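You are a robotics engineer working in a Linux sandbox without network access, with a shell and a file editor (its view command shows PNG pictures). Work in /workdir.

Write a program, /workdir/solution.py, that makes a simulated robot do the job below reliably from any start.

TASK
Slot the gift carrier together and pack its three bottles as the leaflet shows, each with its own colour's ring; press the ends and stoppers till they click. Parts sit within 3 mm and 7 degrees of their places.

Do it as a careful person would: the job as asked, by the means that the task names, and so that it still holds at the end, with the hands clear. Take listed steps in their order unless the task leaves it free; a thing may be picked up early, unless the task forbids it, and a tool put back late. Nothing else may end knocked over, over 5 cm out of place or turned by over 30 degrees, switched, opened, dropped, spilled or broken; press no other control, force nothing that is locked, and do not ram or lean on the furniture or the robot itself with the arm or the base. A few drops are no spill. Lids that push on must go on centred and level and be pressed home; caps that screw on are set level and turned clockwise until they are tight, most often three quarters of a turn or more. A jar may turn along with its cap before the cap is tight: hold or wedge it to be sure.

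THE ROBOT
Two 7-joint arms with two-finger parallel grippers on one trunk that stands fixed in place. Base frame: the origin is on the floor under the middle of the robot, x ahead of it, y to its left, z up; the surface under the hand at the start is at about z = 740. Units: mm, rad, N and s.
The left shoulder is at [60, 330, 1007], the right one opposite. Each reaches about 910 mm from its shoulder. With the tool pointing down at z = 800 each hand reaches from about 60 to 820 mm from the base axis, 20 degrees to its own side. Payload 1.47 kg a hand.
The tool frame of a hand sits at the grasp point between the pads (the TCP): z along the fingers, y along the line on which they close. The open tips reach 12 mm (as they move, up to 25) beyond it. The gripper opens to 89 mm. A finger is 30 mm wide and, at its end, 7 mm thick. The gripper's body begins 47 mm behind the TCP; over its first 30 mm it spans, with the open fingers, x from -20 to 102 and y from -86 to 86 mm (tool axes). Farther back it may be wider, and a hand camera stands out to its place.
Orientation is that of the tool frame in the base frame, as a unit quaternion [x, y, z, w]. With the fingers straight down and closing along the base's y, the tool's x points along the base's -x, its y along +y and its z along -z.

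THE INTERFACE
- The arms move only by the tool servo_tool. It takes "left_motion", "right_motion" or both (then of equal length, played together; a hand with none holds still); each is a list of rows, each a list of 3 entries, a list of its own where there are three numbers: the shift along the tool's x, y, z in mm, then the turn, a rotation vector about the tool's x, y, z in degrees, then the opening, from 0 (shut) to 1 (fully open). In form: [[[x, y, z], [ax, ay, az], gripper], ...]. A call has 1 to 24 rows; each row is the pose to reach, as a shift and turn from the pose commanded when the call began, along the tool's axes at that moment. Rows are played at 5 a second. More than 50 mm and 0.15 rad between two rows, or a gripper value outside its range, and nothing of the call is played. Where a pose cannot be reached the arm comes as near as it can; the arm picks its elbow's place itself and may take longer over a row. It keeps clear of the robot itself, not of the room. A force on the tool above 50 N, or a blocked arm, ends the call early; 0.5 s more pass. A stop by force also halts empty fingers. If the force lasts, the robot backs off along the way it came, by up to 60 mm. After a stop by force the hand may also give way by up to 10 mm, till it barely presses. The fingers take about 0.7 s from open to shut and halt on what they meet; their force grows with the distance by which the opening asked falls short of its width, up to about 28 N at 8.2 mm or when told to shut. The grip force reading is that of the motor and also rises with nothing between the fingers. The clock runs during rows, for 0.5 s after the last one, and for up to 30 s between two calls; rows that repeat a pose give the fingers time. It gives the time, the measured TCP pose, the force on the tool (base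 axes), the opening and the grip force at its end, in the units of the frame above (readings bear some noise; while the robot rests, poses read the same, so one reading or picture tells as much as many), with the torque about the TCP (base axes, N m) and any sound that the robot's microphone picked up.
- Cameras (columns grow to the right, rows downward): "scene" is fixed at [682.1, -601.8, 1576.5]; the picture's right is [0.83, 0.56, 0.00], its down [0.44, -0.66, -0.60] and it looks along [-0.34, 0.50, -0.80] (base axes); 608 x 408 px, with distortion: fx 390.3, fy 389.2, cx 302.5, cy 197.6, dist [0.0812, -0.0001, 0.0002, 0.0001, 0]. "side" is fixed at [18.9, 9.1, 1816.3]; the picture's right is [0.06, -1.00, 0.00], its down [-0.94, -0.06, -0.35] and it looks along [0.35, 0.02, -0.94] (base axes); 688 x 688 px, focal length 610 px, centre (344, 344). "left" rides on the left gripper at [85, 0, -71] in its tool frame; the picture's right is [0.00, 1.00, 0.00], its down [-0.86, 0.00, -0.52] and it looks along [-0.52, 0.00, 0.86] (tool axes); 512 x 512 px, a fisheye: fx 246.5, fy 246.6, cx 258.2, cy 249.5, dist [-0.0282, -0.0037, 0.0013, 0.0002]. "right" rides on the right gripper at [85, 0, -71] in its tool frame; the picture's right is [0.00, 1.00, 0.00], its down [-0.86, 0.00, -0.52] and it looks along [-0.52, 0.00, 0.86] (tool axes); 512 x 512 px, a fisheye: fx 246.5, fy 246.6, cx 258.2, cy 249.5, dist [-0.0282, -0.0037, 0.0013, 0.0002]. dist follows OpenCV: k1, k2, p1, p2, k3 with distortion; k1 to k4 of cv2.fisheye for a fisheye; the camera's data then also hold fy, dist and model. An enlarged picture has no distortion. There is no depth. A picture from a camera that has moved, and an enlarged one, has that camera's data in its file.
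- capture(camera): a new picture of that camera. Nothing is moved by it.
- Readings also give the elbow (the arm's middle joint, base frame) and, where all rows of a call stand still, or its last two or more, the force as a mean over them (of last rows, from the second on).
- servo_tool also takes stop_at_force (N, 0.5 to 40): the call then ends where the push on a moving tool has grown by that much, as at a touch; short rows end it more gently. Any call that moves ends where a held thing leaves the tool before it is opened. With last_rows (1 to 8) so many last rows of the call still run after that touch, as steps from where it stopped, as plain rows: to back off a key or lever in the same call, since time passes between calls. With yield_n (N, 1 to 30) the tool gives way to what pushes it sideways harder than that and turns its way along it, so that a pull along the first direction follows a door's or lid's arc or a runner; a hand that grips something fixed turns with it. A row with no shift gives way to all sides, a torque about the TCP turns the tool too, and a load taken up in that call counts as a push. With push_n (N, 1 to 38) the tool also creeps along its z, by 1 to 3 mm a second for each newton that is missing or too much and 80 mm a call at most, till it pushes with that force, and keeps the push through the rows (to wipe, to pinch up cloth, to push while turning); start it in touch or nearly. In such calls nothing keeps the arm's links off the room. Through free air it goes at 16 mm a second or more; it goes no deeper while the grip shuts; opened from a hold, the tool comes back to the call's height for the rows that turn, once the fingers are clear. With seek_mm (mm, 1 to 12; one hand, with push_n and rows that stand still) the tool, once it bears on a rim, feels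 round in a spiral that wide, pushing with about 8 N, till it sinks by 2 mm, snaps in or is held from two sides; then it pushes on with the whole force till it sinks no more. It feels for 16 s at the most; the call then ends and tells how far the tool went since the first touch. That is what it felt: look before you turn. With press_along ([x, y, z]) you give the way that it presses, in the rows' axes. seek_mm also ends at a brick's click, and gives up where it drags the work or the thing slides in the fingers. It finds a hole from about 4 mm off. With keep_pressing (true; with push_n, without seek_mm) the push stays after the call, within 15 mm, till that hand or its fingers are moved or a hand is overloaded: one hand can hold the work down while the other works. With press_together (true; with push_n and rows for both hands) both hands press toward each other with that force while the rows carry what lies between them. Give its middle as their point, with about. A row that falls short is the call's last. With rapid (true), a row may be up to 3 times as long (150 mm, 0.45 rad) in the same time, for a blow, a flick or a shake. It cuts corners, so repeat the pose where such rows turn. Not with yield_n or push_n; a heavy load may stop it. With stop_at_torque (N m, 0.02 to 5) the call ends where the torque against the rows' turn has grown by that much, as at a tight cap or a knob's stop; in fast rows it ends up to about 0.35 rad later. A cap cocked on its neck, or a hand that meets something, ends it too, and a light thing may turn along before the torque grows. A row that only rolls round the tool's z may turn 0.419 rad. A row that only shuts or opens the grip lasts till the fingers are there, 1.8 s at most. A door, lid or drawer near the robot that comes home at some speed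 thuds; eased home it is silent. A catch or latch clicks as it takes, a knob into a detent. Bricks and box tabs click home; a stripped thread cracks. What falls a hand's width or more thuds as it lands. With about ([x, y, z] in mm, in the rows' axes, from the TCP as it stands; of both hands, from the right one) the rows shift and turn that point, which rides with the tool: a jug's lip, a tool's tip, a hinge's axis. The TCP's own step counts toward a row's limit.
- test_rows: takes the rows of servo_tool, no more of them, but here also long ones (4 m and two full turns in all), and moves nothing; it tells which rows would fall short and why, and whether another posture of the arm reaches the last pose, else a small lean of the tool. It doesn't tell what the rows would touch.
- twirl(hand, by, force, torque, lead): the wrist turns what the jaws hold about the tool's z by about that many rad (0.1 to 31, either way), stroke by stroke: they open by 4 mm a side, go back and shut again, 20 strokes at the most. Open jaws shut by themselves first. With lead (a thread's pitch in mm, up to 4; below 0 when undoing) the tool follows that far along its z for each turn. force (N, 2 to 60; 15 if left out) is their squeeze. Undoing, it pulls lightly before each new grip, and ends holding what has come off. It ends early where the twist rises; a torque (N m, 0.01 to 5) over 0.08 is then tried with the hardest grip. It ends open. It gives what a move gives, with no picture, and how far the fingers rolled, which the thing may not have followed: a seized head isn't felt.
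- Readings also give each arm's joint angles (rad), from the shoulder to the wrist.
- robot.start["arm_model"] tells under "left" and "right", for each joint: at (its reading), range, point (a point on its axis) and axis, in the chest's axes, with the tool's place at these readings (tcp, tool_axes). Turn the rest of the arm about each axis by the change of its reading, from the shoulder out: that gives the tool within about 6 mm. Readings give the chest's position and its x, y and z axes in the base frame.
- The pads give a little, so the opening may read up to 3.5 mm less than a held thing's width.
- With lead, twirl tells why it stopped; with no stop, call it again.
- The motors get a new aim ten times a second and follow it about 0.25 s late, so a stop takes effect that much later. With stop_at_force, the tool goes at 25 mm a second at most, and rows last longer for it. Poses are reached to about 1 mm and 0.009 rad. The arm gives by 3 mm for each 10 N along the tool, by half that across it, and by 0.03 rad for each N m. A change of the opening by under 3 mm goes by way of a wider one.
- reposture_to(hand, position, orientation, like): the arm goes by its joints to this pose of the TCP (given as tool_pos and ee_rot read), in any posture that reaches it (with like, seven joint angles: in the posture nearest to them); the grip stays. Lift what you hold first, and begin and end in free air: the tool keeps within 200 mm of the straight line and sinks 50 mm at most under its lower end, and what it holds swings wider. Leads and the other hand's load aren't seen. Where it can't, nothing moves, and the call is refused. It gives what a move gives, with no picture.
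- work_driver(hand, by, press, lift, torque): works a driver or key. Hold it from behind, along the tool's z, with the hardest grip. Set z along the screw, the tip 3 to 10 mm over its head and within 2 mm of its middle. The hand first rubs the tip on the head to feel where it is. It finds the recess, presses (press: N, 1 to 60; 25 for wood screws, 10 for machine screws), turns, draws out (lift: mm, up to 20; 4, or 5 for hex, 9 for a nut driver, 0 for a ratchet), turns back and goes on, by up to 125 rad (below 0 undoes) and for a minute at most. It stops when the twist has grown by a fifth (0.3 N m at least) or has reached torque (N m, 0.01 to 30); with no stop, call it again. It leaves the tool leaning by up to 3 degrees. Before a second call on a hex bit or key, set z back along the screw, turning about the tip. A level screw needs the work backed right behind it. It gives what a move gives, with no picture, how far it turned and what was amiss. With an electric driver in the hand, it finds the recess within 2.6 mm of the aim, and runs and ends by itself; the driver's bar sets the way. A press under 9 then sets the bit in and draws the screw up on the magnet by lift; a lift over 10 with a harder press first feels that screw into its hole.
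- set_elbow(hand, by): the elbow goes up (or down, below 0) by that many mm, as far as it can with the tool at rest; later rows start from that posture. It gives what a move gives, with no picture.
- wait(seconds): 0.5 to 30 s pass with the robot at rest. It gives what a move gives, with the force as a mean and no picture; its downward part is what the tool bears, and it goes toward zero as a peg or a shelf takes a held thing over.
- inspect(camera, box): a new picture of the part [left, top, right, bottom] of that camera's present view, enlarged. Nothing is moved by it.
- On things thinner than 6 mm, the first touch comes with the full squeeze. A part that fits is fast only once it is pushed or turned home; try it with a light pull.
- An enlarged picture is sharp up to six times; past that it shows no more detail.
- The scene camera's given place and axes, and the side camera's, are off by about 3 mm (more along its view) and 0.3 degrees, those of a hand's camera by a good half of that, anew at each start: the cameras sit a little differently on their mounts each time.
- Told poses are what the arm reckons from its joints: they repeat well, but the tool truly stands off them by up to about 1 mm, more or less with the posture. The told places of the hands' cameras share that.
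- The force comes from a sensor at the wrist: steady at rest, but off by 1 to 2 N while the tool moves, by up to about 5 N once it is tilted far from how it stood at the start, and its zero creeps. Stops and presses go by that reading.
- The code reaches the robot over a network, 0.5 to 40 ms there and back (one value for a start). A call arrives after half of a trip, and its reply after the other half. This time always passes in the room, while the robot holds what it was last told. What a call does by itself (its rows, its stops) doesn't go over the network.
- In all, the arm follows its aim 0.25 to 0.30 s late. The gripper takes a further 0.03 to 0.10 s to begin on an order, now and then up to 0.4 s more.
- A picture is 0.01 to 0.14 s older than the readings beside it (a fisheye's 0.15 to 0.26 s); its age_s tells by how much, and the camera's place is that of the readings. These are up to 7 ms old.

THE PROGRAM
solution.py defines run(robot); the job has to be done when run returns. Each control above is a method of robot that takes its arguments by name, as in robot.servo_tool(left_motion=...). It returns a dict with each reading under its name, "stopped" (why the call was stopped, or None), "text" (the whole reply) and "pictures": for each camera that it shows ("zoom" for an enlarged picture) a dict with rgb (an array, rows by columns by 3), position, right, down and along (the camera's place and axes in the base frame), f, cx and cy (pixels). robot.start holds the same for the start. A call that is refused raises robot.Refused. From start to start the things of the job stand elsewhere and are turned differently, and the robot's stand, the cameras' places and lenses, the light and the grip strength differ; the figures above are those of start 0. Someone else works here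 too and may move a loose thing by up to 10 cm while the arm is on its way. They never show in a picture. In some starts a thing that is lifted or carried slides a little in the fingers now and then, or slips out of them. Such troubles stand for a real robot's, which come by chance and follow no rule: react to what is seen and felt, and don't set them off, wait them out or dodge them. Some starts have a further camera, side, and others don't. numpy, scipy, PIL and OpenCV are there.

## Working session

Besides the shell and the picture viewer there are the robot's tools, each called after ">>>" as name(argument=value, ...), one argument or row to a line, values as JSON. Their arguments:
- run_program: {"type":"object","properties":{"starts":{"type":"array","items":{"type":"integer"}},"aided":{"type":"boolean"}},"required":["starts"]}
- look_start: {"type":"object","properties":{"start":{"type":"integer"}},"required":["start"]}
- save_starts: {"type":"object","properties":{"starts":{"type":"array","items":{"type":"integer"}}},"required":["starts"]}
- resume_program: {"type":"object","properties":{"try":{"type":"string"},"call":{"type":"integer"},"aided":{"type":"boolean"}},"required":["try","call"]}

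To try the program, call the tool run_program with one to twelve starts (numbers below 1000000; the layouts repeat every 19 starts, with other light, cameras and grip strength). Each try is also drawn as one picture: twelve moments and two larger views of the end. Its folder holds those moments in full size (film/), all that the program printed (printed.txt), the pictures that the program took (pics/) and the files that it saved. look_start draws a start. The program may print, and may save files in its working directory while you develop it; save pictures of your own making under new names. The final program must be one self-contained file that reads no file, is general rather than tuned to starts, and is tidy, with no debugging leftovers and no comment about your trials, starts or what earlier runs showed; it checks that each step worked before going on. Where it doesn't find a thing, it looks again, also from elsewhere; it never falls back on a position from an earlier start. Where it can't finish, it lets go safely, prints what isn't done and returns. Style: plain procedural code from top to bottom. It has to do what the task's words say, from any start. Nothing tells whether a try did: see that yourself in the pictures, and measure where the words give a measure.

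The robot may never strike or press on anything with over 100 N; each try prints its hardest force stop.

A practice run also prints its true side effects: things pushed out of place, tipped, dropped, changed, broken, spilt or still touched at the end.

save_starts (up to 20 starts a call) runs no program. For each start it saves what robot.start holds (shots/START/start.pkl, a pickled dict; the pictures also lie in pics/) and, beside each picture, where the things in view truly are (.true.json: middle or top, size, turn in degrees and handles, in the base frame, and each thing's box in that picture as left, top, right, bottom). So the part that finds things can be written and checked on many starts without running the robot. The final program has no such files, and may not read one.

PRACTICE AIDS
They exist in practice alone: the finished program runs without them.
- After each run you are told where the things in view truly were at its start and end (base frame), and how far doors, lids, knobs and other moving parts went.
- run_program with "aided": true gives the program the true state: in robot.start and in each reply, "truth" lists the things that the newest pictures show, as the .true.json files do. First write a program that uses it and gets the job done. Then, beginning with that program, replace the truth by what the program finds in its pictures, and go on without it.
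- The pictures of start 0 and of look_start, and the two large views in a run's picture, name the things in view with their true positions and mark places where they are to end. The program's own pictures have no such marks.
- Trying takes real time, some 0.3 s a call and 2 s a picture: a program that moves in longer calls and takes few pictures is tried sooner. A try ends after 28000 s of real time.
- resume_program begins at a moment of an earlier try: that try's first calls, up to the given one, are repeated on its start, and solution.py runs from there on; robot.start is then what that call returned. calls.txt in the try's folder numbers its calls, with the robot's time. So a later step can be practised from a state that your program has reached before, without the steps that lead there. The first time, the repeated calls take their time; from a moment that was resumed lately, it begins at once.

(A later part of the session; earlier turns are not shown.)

```bash
cd /workdir; cat dev/strip.py; cat dev/strip2.py; grep -n "^def " src/f_work.py src/g_job.py src/c_find.py
```

```text
"""strip.py RUN_startN:first:last[:step] ... -> v/a.png"""
import sys,glob,os
from PIL import Image, ImageDraw
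P=[]
for a in sys.argv[1:]:
    r,lo,hi,*s=a.split(':')
    F=[f for f in sorted(glob.glob(f'runs/{r}/pics/*zoom.png'),key=lambda f:int(os.path.basename(f).split('_')[0])) if int(lo)<=int(os.path.basename(f).split('_')[0])<=int(hi)]
    P+=[(r,f) for f in F[::int(s[0]) if s else 1]]
W=300; cols=6; im=Image.new('RGB',(W*cols,W*((len(P)+cols-1)//cols)))
for k,(r,f) in enumerate(P):
    a=Image.open(f).convert('RGB'); a.thumbnail((W,W)); ImageDraw.Draw(a).text((4,4),r[-3:]+' '+os.path.basename(f)[:3],fill=(255,0,255)); im.paste(a,(W*(k%cols),W*(k//cols)))
im.save('v/a.png'); print(len(P))
"""strip2.py RUN_startN:call ... : two pictures before the call and four from the end of the search on -> v/a.png"""
import sys,glob,os,json
from PIL import Image, ImageDraw
P=[]
for a in sys.argv[1:]:
    r,n=a.split(':'); num=lambda f:int(os.path.basename(f).split('_')[0])
    F=sorted(glob.glob(f'runs/{r}/pics/*zoom.png'),key=num); i=[num(f) for f in F].index(int(n)); j=i
    while j<len(F) and abs(json.load(open(F[j].replace('.png','.json')))['position'][2]-1210)<4: j+=1
    P+=[(r,f) for f in F[i-3:i]+[F[j-2]]+(F+F[-1:]*2)[j:j+2]]
W=280; cols=6; im=Image.new('RGB',(W*cols,W*((len(P)+cols-1)//cols)))
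for k,(r,f) in enumerate(P):
    a=Image.open(f).convert('RGB'); a.thumbnail((W,W)); ImageDraw.Draw(a).text((4,4),r[-3:]+' '+os.path.basename(f)[:3],fill=(255,0,255)); im.paste(a,(W*(k%cols),W*(k//cols)))
im.save('v/a.png'); print(len(P))
src/f_work.py:5:def built_parts(cell):
src/f_work.py:9:def forget(cell, thing):
src/f_work.py:13:def sighted(cell, group, views, spread, least=0.6, frame=None):
src/f_work.py:27:def sight_thing(cell, thing, views, spread, least=0.6):
src/f_work.py:38:def in_sight(cell, thing, views):
src/f_work.py:43:def follow_tray(cell, tray_, views):
src/f_work.py:55:def find_again(cell, thing, guesses=()):
src/f_work.py:77:def find_carrier(cell):
src/f_work.py:106:def sight_carrier(cell, view, spread):
src/f_work.py:115:def seen_in_seat(cell, part, views, least=0.3):
src/f_work.py:128:def sight_held(cell, hand, view):
src/f_work.py:146:def height_over_tips(thing, tool, width):
src/f_work.py:151:def let_go(cell, hand, state, aside=np.zeros(3)):
src/f_work.py:160:def shut_on(cell, thing, plan, above):
src/f_work.py:178:def grasp(cell, thing, plan):
src/f_work.py:202:def hand_over(cell, thing, plan):
src/f_work.py:227:def lift_out(cell, hand):
src/f_work.py:242:def pick(cell, thing, plan):
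src/f_work.py:249:def take_from_front(cell, hand, ring):
src/f_work.py:263:def turn_over(cell, ring, plan):
src/f_work.py:291:def feel_in(cell, hand, touch, tip, axes, mouth, tries, pushes=1):
src/f_work.py:328:def coax(cell, hand, down, force):
src/f_work.py:336:def height_over(thing, home):
src/f_work.py:340:def press_home(cell, hand, home, drop):
src/f_work.py:354:def feel_length(cell, hand, ground):
src/f_work.py:366:def draw_bar(cell, hand, bar, seat):
src/f_work.py:381:def fit_part(cell, hand, anchor, seat, drop):
src/f_work.py:418:def anchor_for(cell, kind, seat):
src/f_work.py:428:def tipping(home, out, share=1.0):
src/f_work.py:435:def feel_for_hole(cell, hand, home, out):
src/f_work.py:443:def slide_bar(cell, hand, home, out):
src/f_work.py:453:def start_bar(cell, hand, seat, tail):
src/f_work.py:474:def advance_bar(cell, hand, home):
src/f_work.py:490:def sight_threaded(cell, bar, seat, views, least):
src/f_work.py:505:def fit_bar(cell, hand, seat, tail):
src/g_job.py:3:def tips_below(thing, seat):
src/g_job.py:9:def put_down(cell, hand, seat):
src/g_job.py:29:def free_hand(cell, hand, guesses=()):
src/g_job.py:47:def set_aside(cell, thing, later=None, floors=()):
src/g_job.py:68:def free_ways(cell, thing, things, lengths):
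src/g_job.py:78:def push(cell, thing, plan):
src/g_job.py:99:def push_free(cell, thing):
src/g_job.py:108:def move_floor(cell):
src/g_job.py:129:def make_room(cell):
src/g_job.py:159:def make_handy(cell, thing, place):
src/g_job.py:180:def bring_and_fit(cell, hand, plan, seat, gate):
src/g_job.py:196:def stays_in_seat(cell, hand, part):
src/g_job.py:206:def try_step(cell, kind, colour, seat):
src/g_job.py:236:def build(cell):
src/g_job.py:256:def faults_of_carrier(cell):
src/g_job.py:269:def leave(cell):
src/g_job.py:281:def run(robot):
src/c_find.py:17:def of_kind(things, kind, colour=None):
src/c_find.py:21:def trays_among(things):
src/c_find.py:25:def without_trays(things):
src/c_find.py:29:def table_extent(views):
src/c_find.py:39:def ground_under(things, point):
src/c_find.py:46:def stand_on_ground(thing, things):
src/c_find.py:50:def settle(thing, things, slack=0.0):
src/c_find.py:62:def find_leaflet(views, area):
src/c_find.py:70:def find_trays(views, area, things):
src/c_find.py:92:def overlaps(thing, other):
src/c_find.py:101:def plainness(thing, views, things, spread, frame=None):
src/c_find.py:105:def standing_guesses(views, kind, colour, area, things, count):
src/c_find.py:118:def fallen_guesses(views, kind, colour, area, things, count):
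src/c_find.py:127:def tumbled_fit(views, kind, colour, things, pose):
src/c_find.py:140:def tumbled_guesses(views, kind, colour, area, things):
src/c_find.py:162:def find_kind(views, kind, colour, area, things, count, lost, leeway):
src/c_find.py:181:def missing_from(things):
src/c_find.py:186:def screened(views, things, lost):
src/c_find.py:196:def find_things(views, table, things, only=None, lost=False, leeway=0.0):
```

```bash
cd /workdir; python3 dev/strip.py 049_start209:365:445
```

```text
23
```

View /workdir/v/a.png

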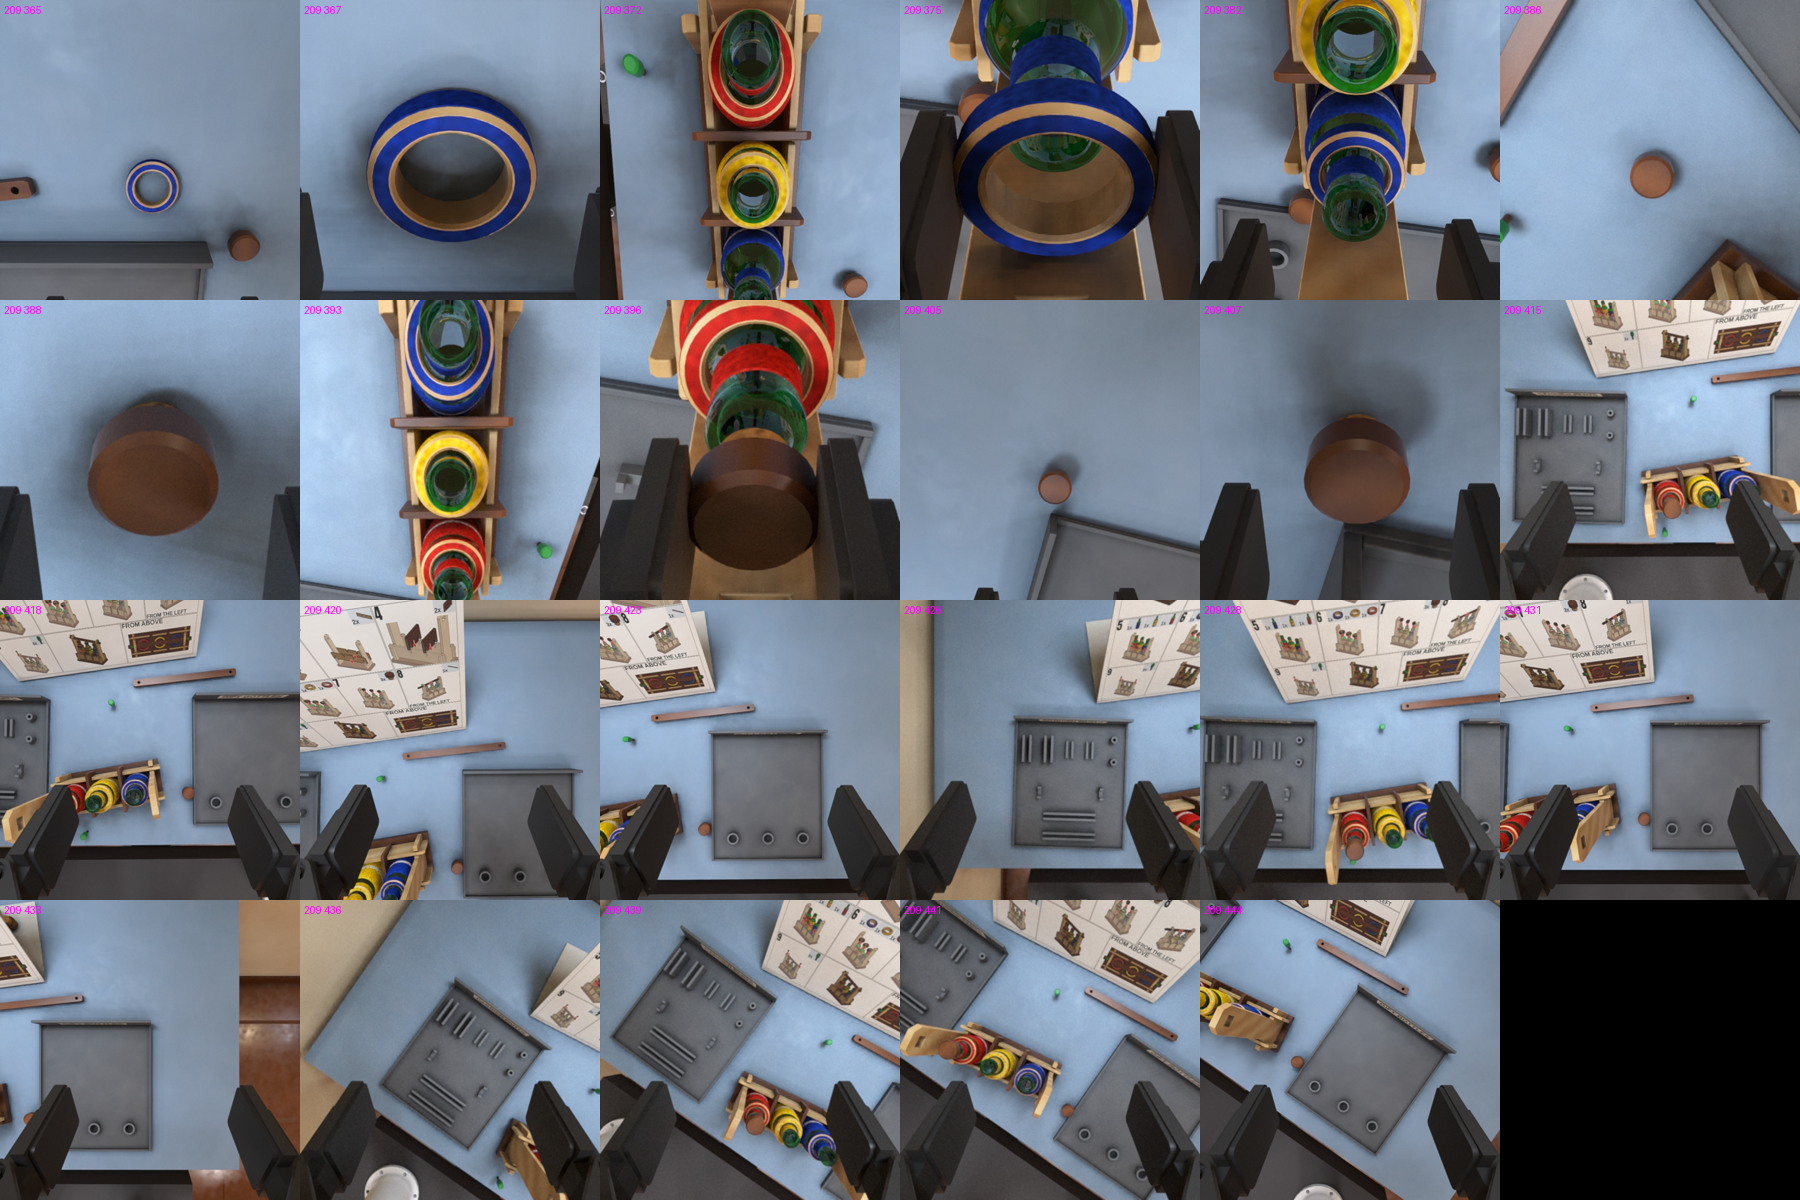

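View /workdir/runs/049_start209/film.png

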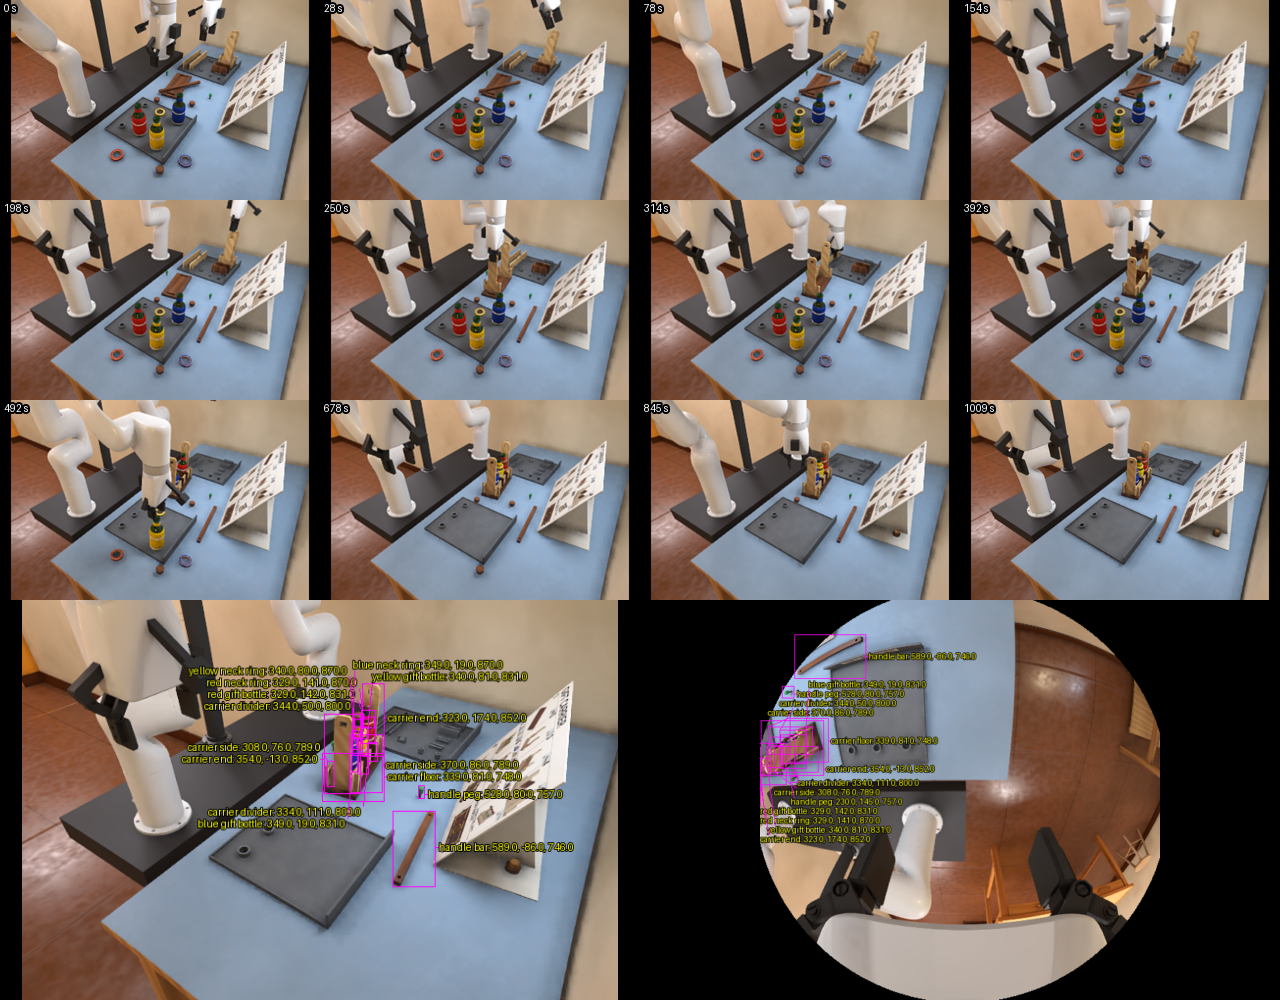

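```bash
cd /workdir; cat dev/ends.py | head -30; cat dev/meas.py | head -40; python3 dev/ends.py 049
```

```text
import sys, glob, os
from PIL import Image, ImageDraw
runs = sorted(glob.glob(f'runs/{sys.argv[1]}_start*'), key=lambda r: int(r.split('start')[1]))
if len(sys.argv) > 2: runs = [r for r in runs if r.split('start')[1] in sys.argv[2:]]
W = 400
cols = 4
rows = (2 * len(runs) + cols - 1) // cols
im = Image.new('RGB', (W * cols, W * rows))
for i, r in enumerate(runs):
    ps = sorted(glob.glob(r + '/pics/*zoom.png'))[-2:]
    for j, p in enumerate(ps):
        k = 2 * i + j
        a = Image.open(p).convert('RGB'); a.thumbnail((W, W))
        ImageDraw.Draw(a).text((4, 4), r.split('/')[1] + ' ' + os.path.basename(p), fill=(255, 0, 255))
        im.paste(a, (W * (k % cols), W * (k // cols)))
im.save('v/a.png')
"""offsets from the seats, from the true end positions: floor x y yaw, then red/yellow/blue bottle+ring, bar, pegs"""
import numpy as np
D={171:(338,81,-81, 328,143,329,142,339,82,339,82,349,19,349,18, 338,81, 320,186,355,-24),
172:(548,106,-86, 544,167,544,167,549,107,550,105,553,45,553,44, 548,105, 541,211,555,-2),
173:(530,30,-88, 528,92,528,91,531,31,531,30,534,-32,534,-32, 530,29, 527,136,534,-77),
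174:(590,76,-91, 593,138,592,137,591,75,591,75,590,13,590,13, 590,76, 593,183,588,-30),
175:(438,69,-91, 440,130,441,131,439,69,439,68,437,7,437,9, 438,68, 439,175,437,-38),
176:(424,13,104, 410,73,411,72,425,13,426,12,439,-49,439,-48, 424,13, 399,117,449,-90),
177:(595,-95,-90, 594,-33,596,-32,595,-95,595,-95,595,-157,595,-157, 595,-96, 594,11,596,-202),
178:(571,15,-90, 573,78,574,77,572,16,572,15,572,-47,572,-48, 572,16, 573,123,571,-91),
179:(540,33,-173, 602,41,601,40,541,33,541,31,479,26,479,25, 539,33, 645,46,433,21),
180:(391,-123,-175, 452,-117,454,-117,392,-123,392,-123,330,-129,330,-129, 392,-123, 498,-113,286,-134),
181:(419,73,180, 482,72,480,73,420,73,420,72,357,73,358,74, 419,73, 525,72,312,73),
182:(444,65,-90, 444,126,445,125,445,65,445,65,445,2,445,2, 444,65, 444,171,443,-42),
183:(410,-111,139, 364,-70,365,-70,412,-112,410,-111,458,-151,457,-151, 411,-111, 330,-41,492,-181),
184:(385,54,32, 438,88,437,86,386,56,386,56,333,22,332,21, 385,55, 476,111,294,-1),
185:(534,41,6, 596,48,596,47,535,42,535,41,472,35,472,35, 534,41, 640,52,428,30),
186:(390,138,-176, 450,143,452,142,390,139,391,138,328,134,329,134, 390,138, 497,144,284,131),
187:(420,53,93, 418,116,418,115,421,53,421,53,423,-9,423,-8, 420,54, 416,160,424,-53),
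188:(567,9,5, 627,14,627,13,567,8,566,9,505,2,505,2, 567,8, 673,17,461,0),
189:(539,77,-83, 532,139,532,138,540,78,539,77,548,16,548,16, 539,77, 525,183,553,-28),
190:(339,81,-81, 330,142,329,142,339,83,338,82,350,20,350,19, 339,81, 322,186,356,-25),
191:(548,107,-86, 545,167,545,169,549,107,549,108,553,45,554,44, 548,107, 542,213,555,1),
192:(537,-22,-89, 537,41,538,39,538,-22,538,-22,540,-85,540,-85, 537,-23, 536,84,538,-129),
193:(591,76,-91, 593,138,592,138,591,74,591,77,589,15,590,14, 590,76, 593,183,587,-31),
194:(438,67,-91, 438,129,438,130,438,68,438,67,437,6,438,5, 437,66, 439,172,436,-40)}
for s,d in D.items():
    f=np.array(d[:2]); a=np.radians(d[2]); u=np.array([np.cos(a),np.sin(a)]); P=np.array(d[3:]).reshape(-1,2)-f
    if P[0]@u<0: u=-u
    E=np.linalg.norm(P-np.outer([62,62,0,0,-62,-62,0,106.6,-106.6],u),axis=1)
    print(s,'bottles',E[0:6:2].round(1),'rings',E[1:6:2].round(1),'ring-bottle',np.linalg.norm(P[0:6:2]-P[1:6:2],axis=1).round(1),'bar',E[6].round(1),'pegs',E[7:].round(1))
```

View /workdir/v/a.png

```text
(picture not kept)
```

```bash
cd /workdir; ls runs/049_start216/film; python3 - <<'E'
from PIL import Image
import glob
for f in sorted(glob.glob('runs/049_start216/film/*'))[-4:]:
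    try: print(f, Image.open(f).size)
    except Exception as e: print(f)
E
python3 dev/strip2.py 049_start205:341 049_start207:307 049_start209:334 049_start212:273 049_start215:213 049_start215:323 049_start215:345
```

```text
00_0s.png
01_38s.png
02_88s.png
03_166s.png
04_262s.png
05_375s.png
06_469s.png
07_682s.png
08_937s.png
09_1222s.png
10_1361s.png
11_1550s.png
runs/049_start216/film/08_937s.png (640, 400)
runs/049_start216/film/09_1222s.png (640, 400)
runs/049_start216/film/10_1361s.png (640, 400)
runs/049_start216/film/11_1550s.png (640, 400)
42
```

View /workdir/v/a.png

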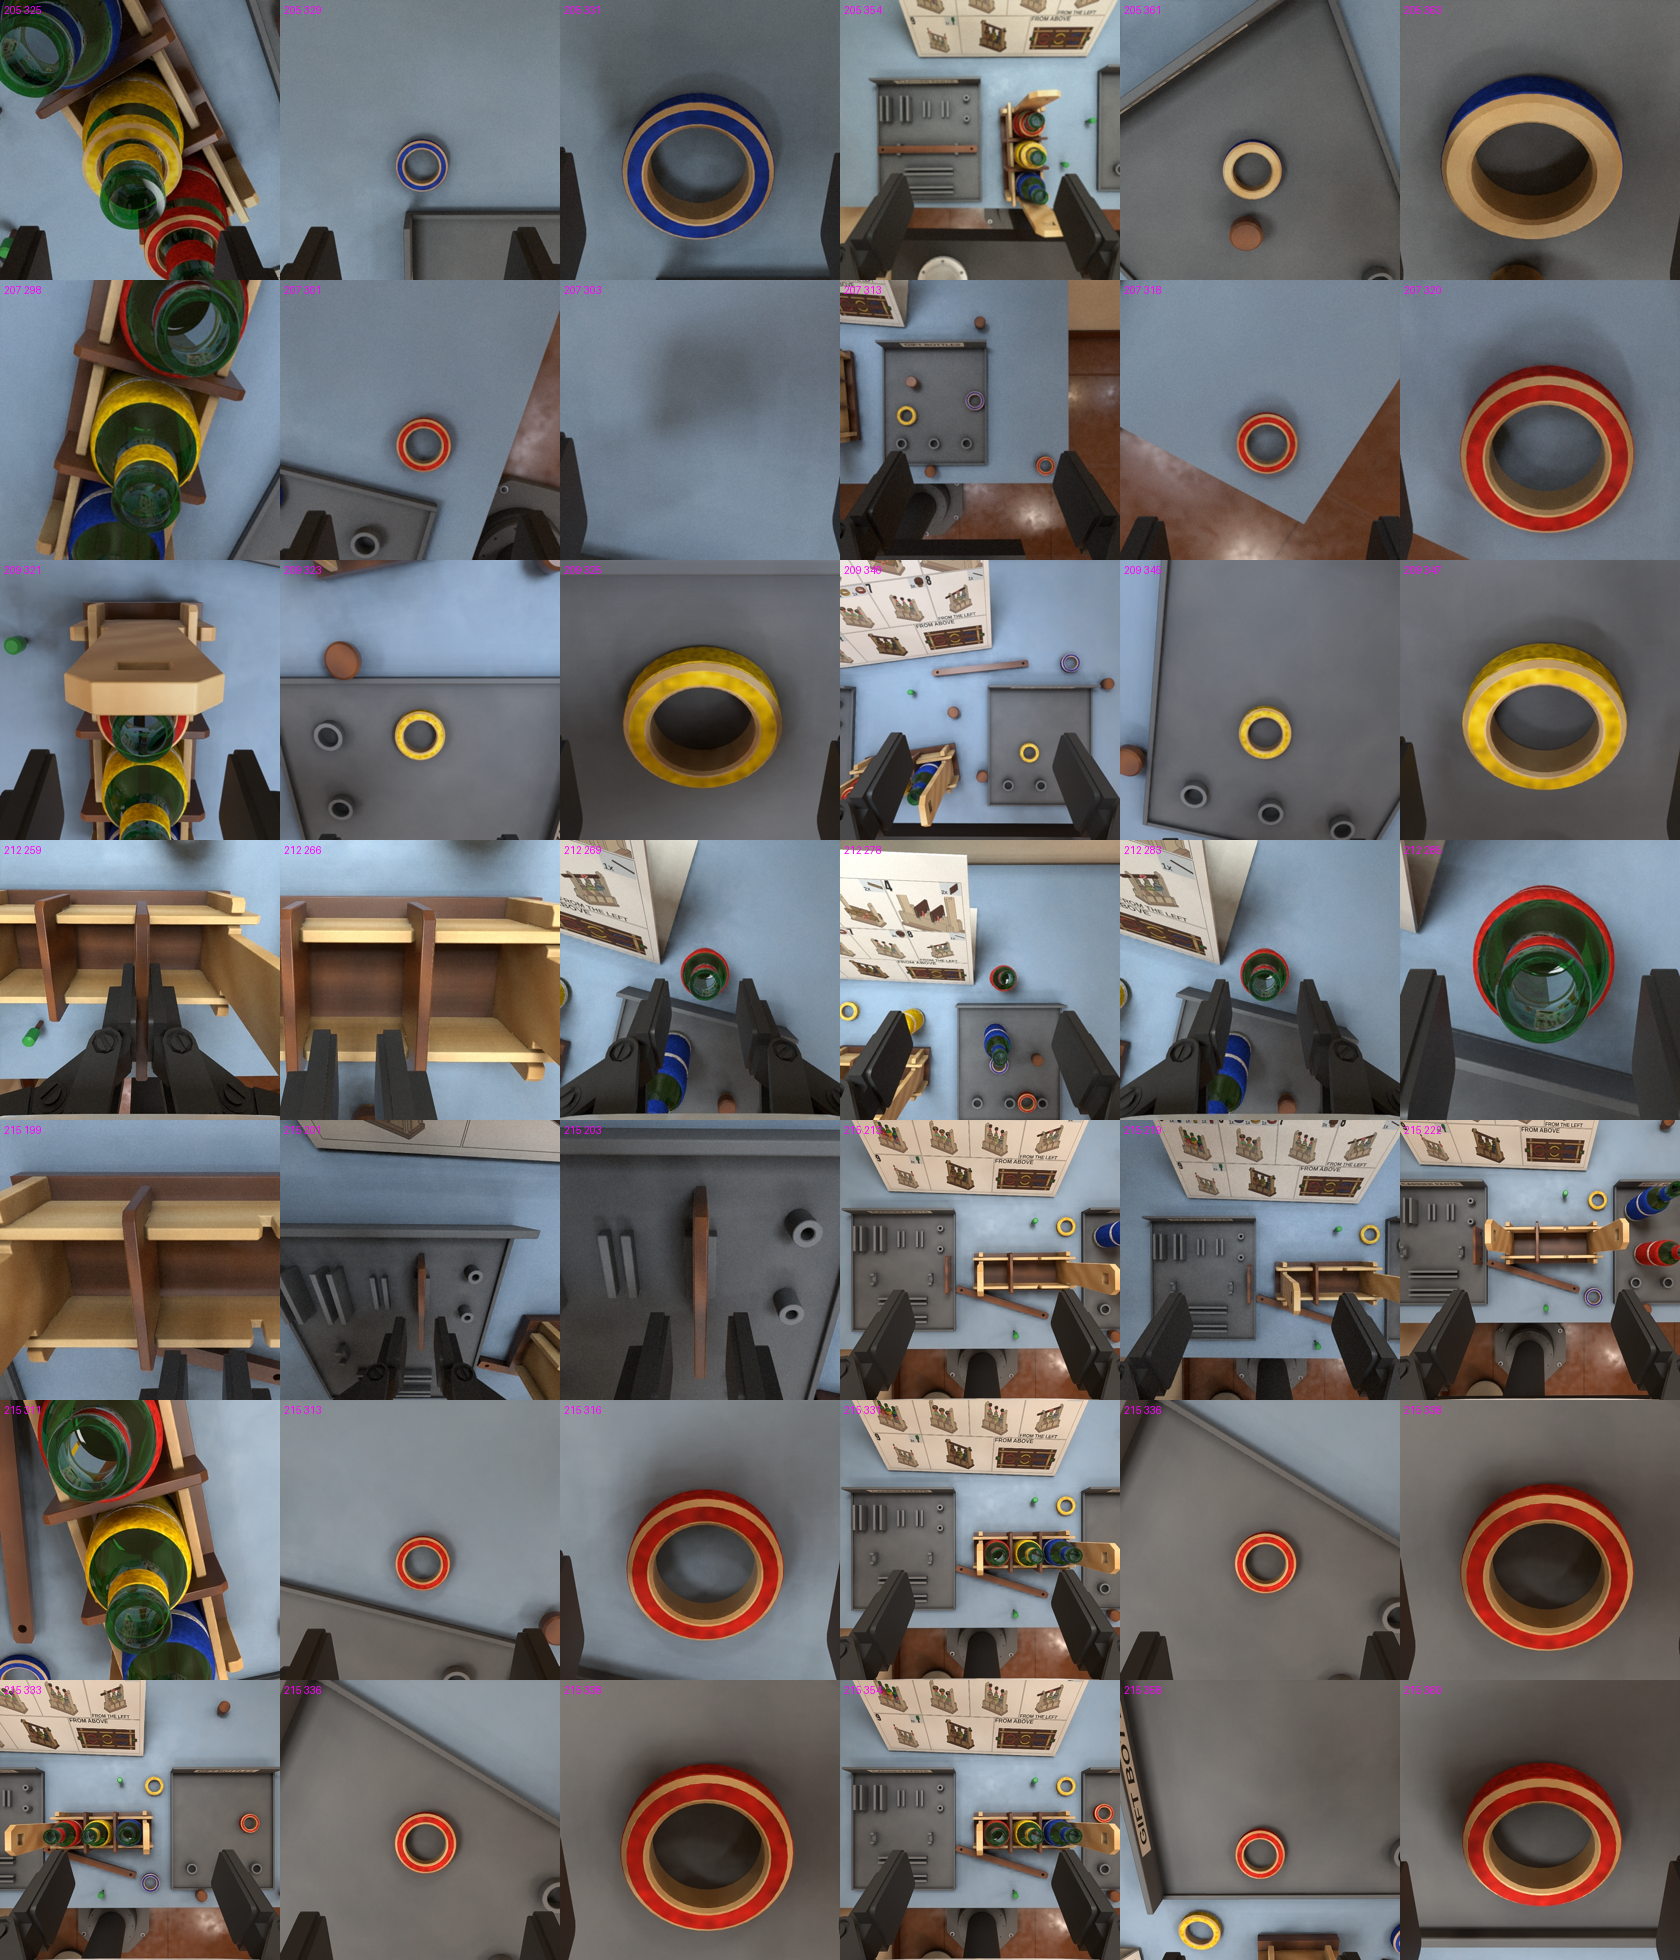

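```bash
cd /workdir; python3 dev/strip2.py 049_start216:245 049_start216:291 049_start216:310 049_start216:331 049_start216:391 049_start216:618; cp v/a.png v/b.png
python3 - <<'E'
from PIL import Image, ImageDraw
import glob, json, os, numpy as np
W=450; im=Image.new('RGB',(W*4,W*3))
for k,s in enumerate(range(205,217)):
    a=Image.open(sorted(glob.glob(f'runs/049_start{s}/film/*.png'))[-1]).convert('RGB')
    A=np.array(a).astype(int)
    m=(A[...,0]>120)&(A[...,1]>100)&(A[...,2]<40)&(A[...,1]>0.72*A[...,0])
    m[:30]=0
    m[:, 520:]=0
    ys,xs=np.nonzero(m)
    cx,cy=(int(np.median(xs)),int(np.median(ys))) if len(xs) else (360,170)
    c=a.crop((cx-60,cy-75,cx+60,cy+45)).resize((W,W),Image.LANCZOS)
    ImageDraw.Draw(c).text((4,4),str(s),fill=(255,0,255))
    im.paste(c,(W*(k%4),W*(k//4)))
im.save('v/a.png')
E
```

```text
36
```

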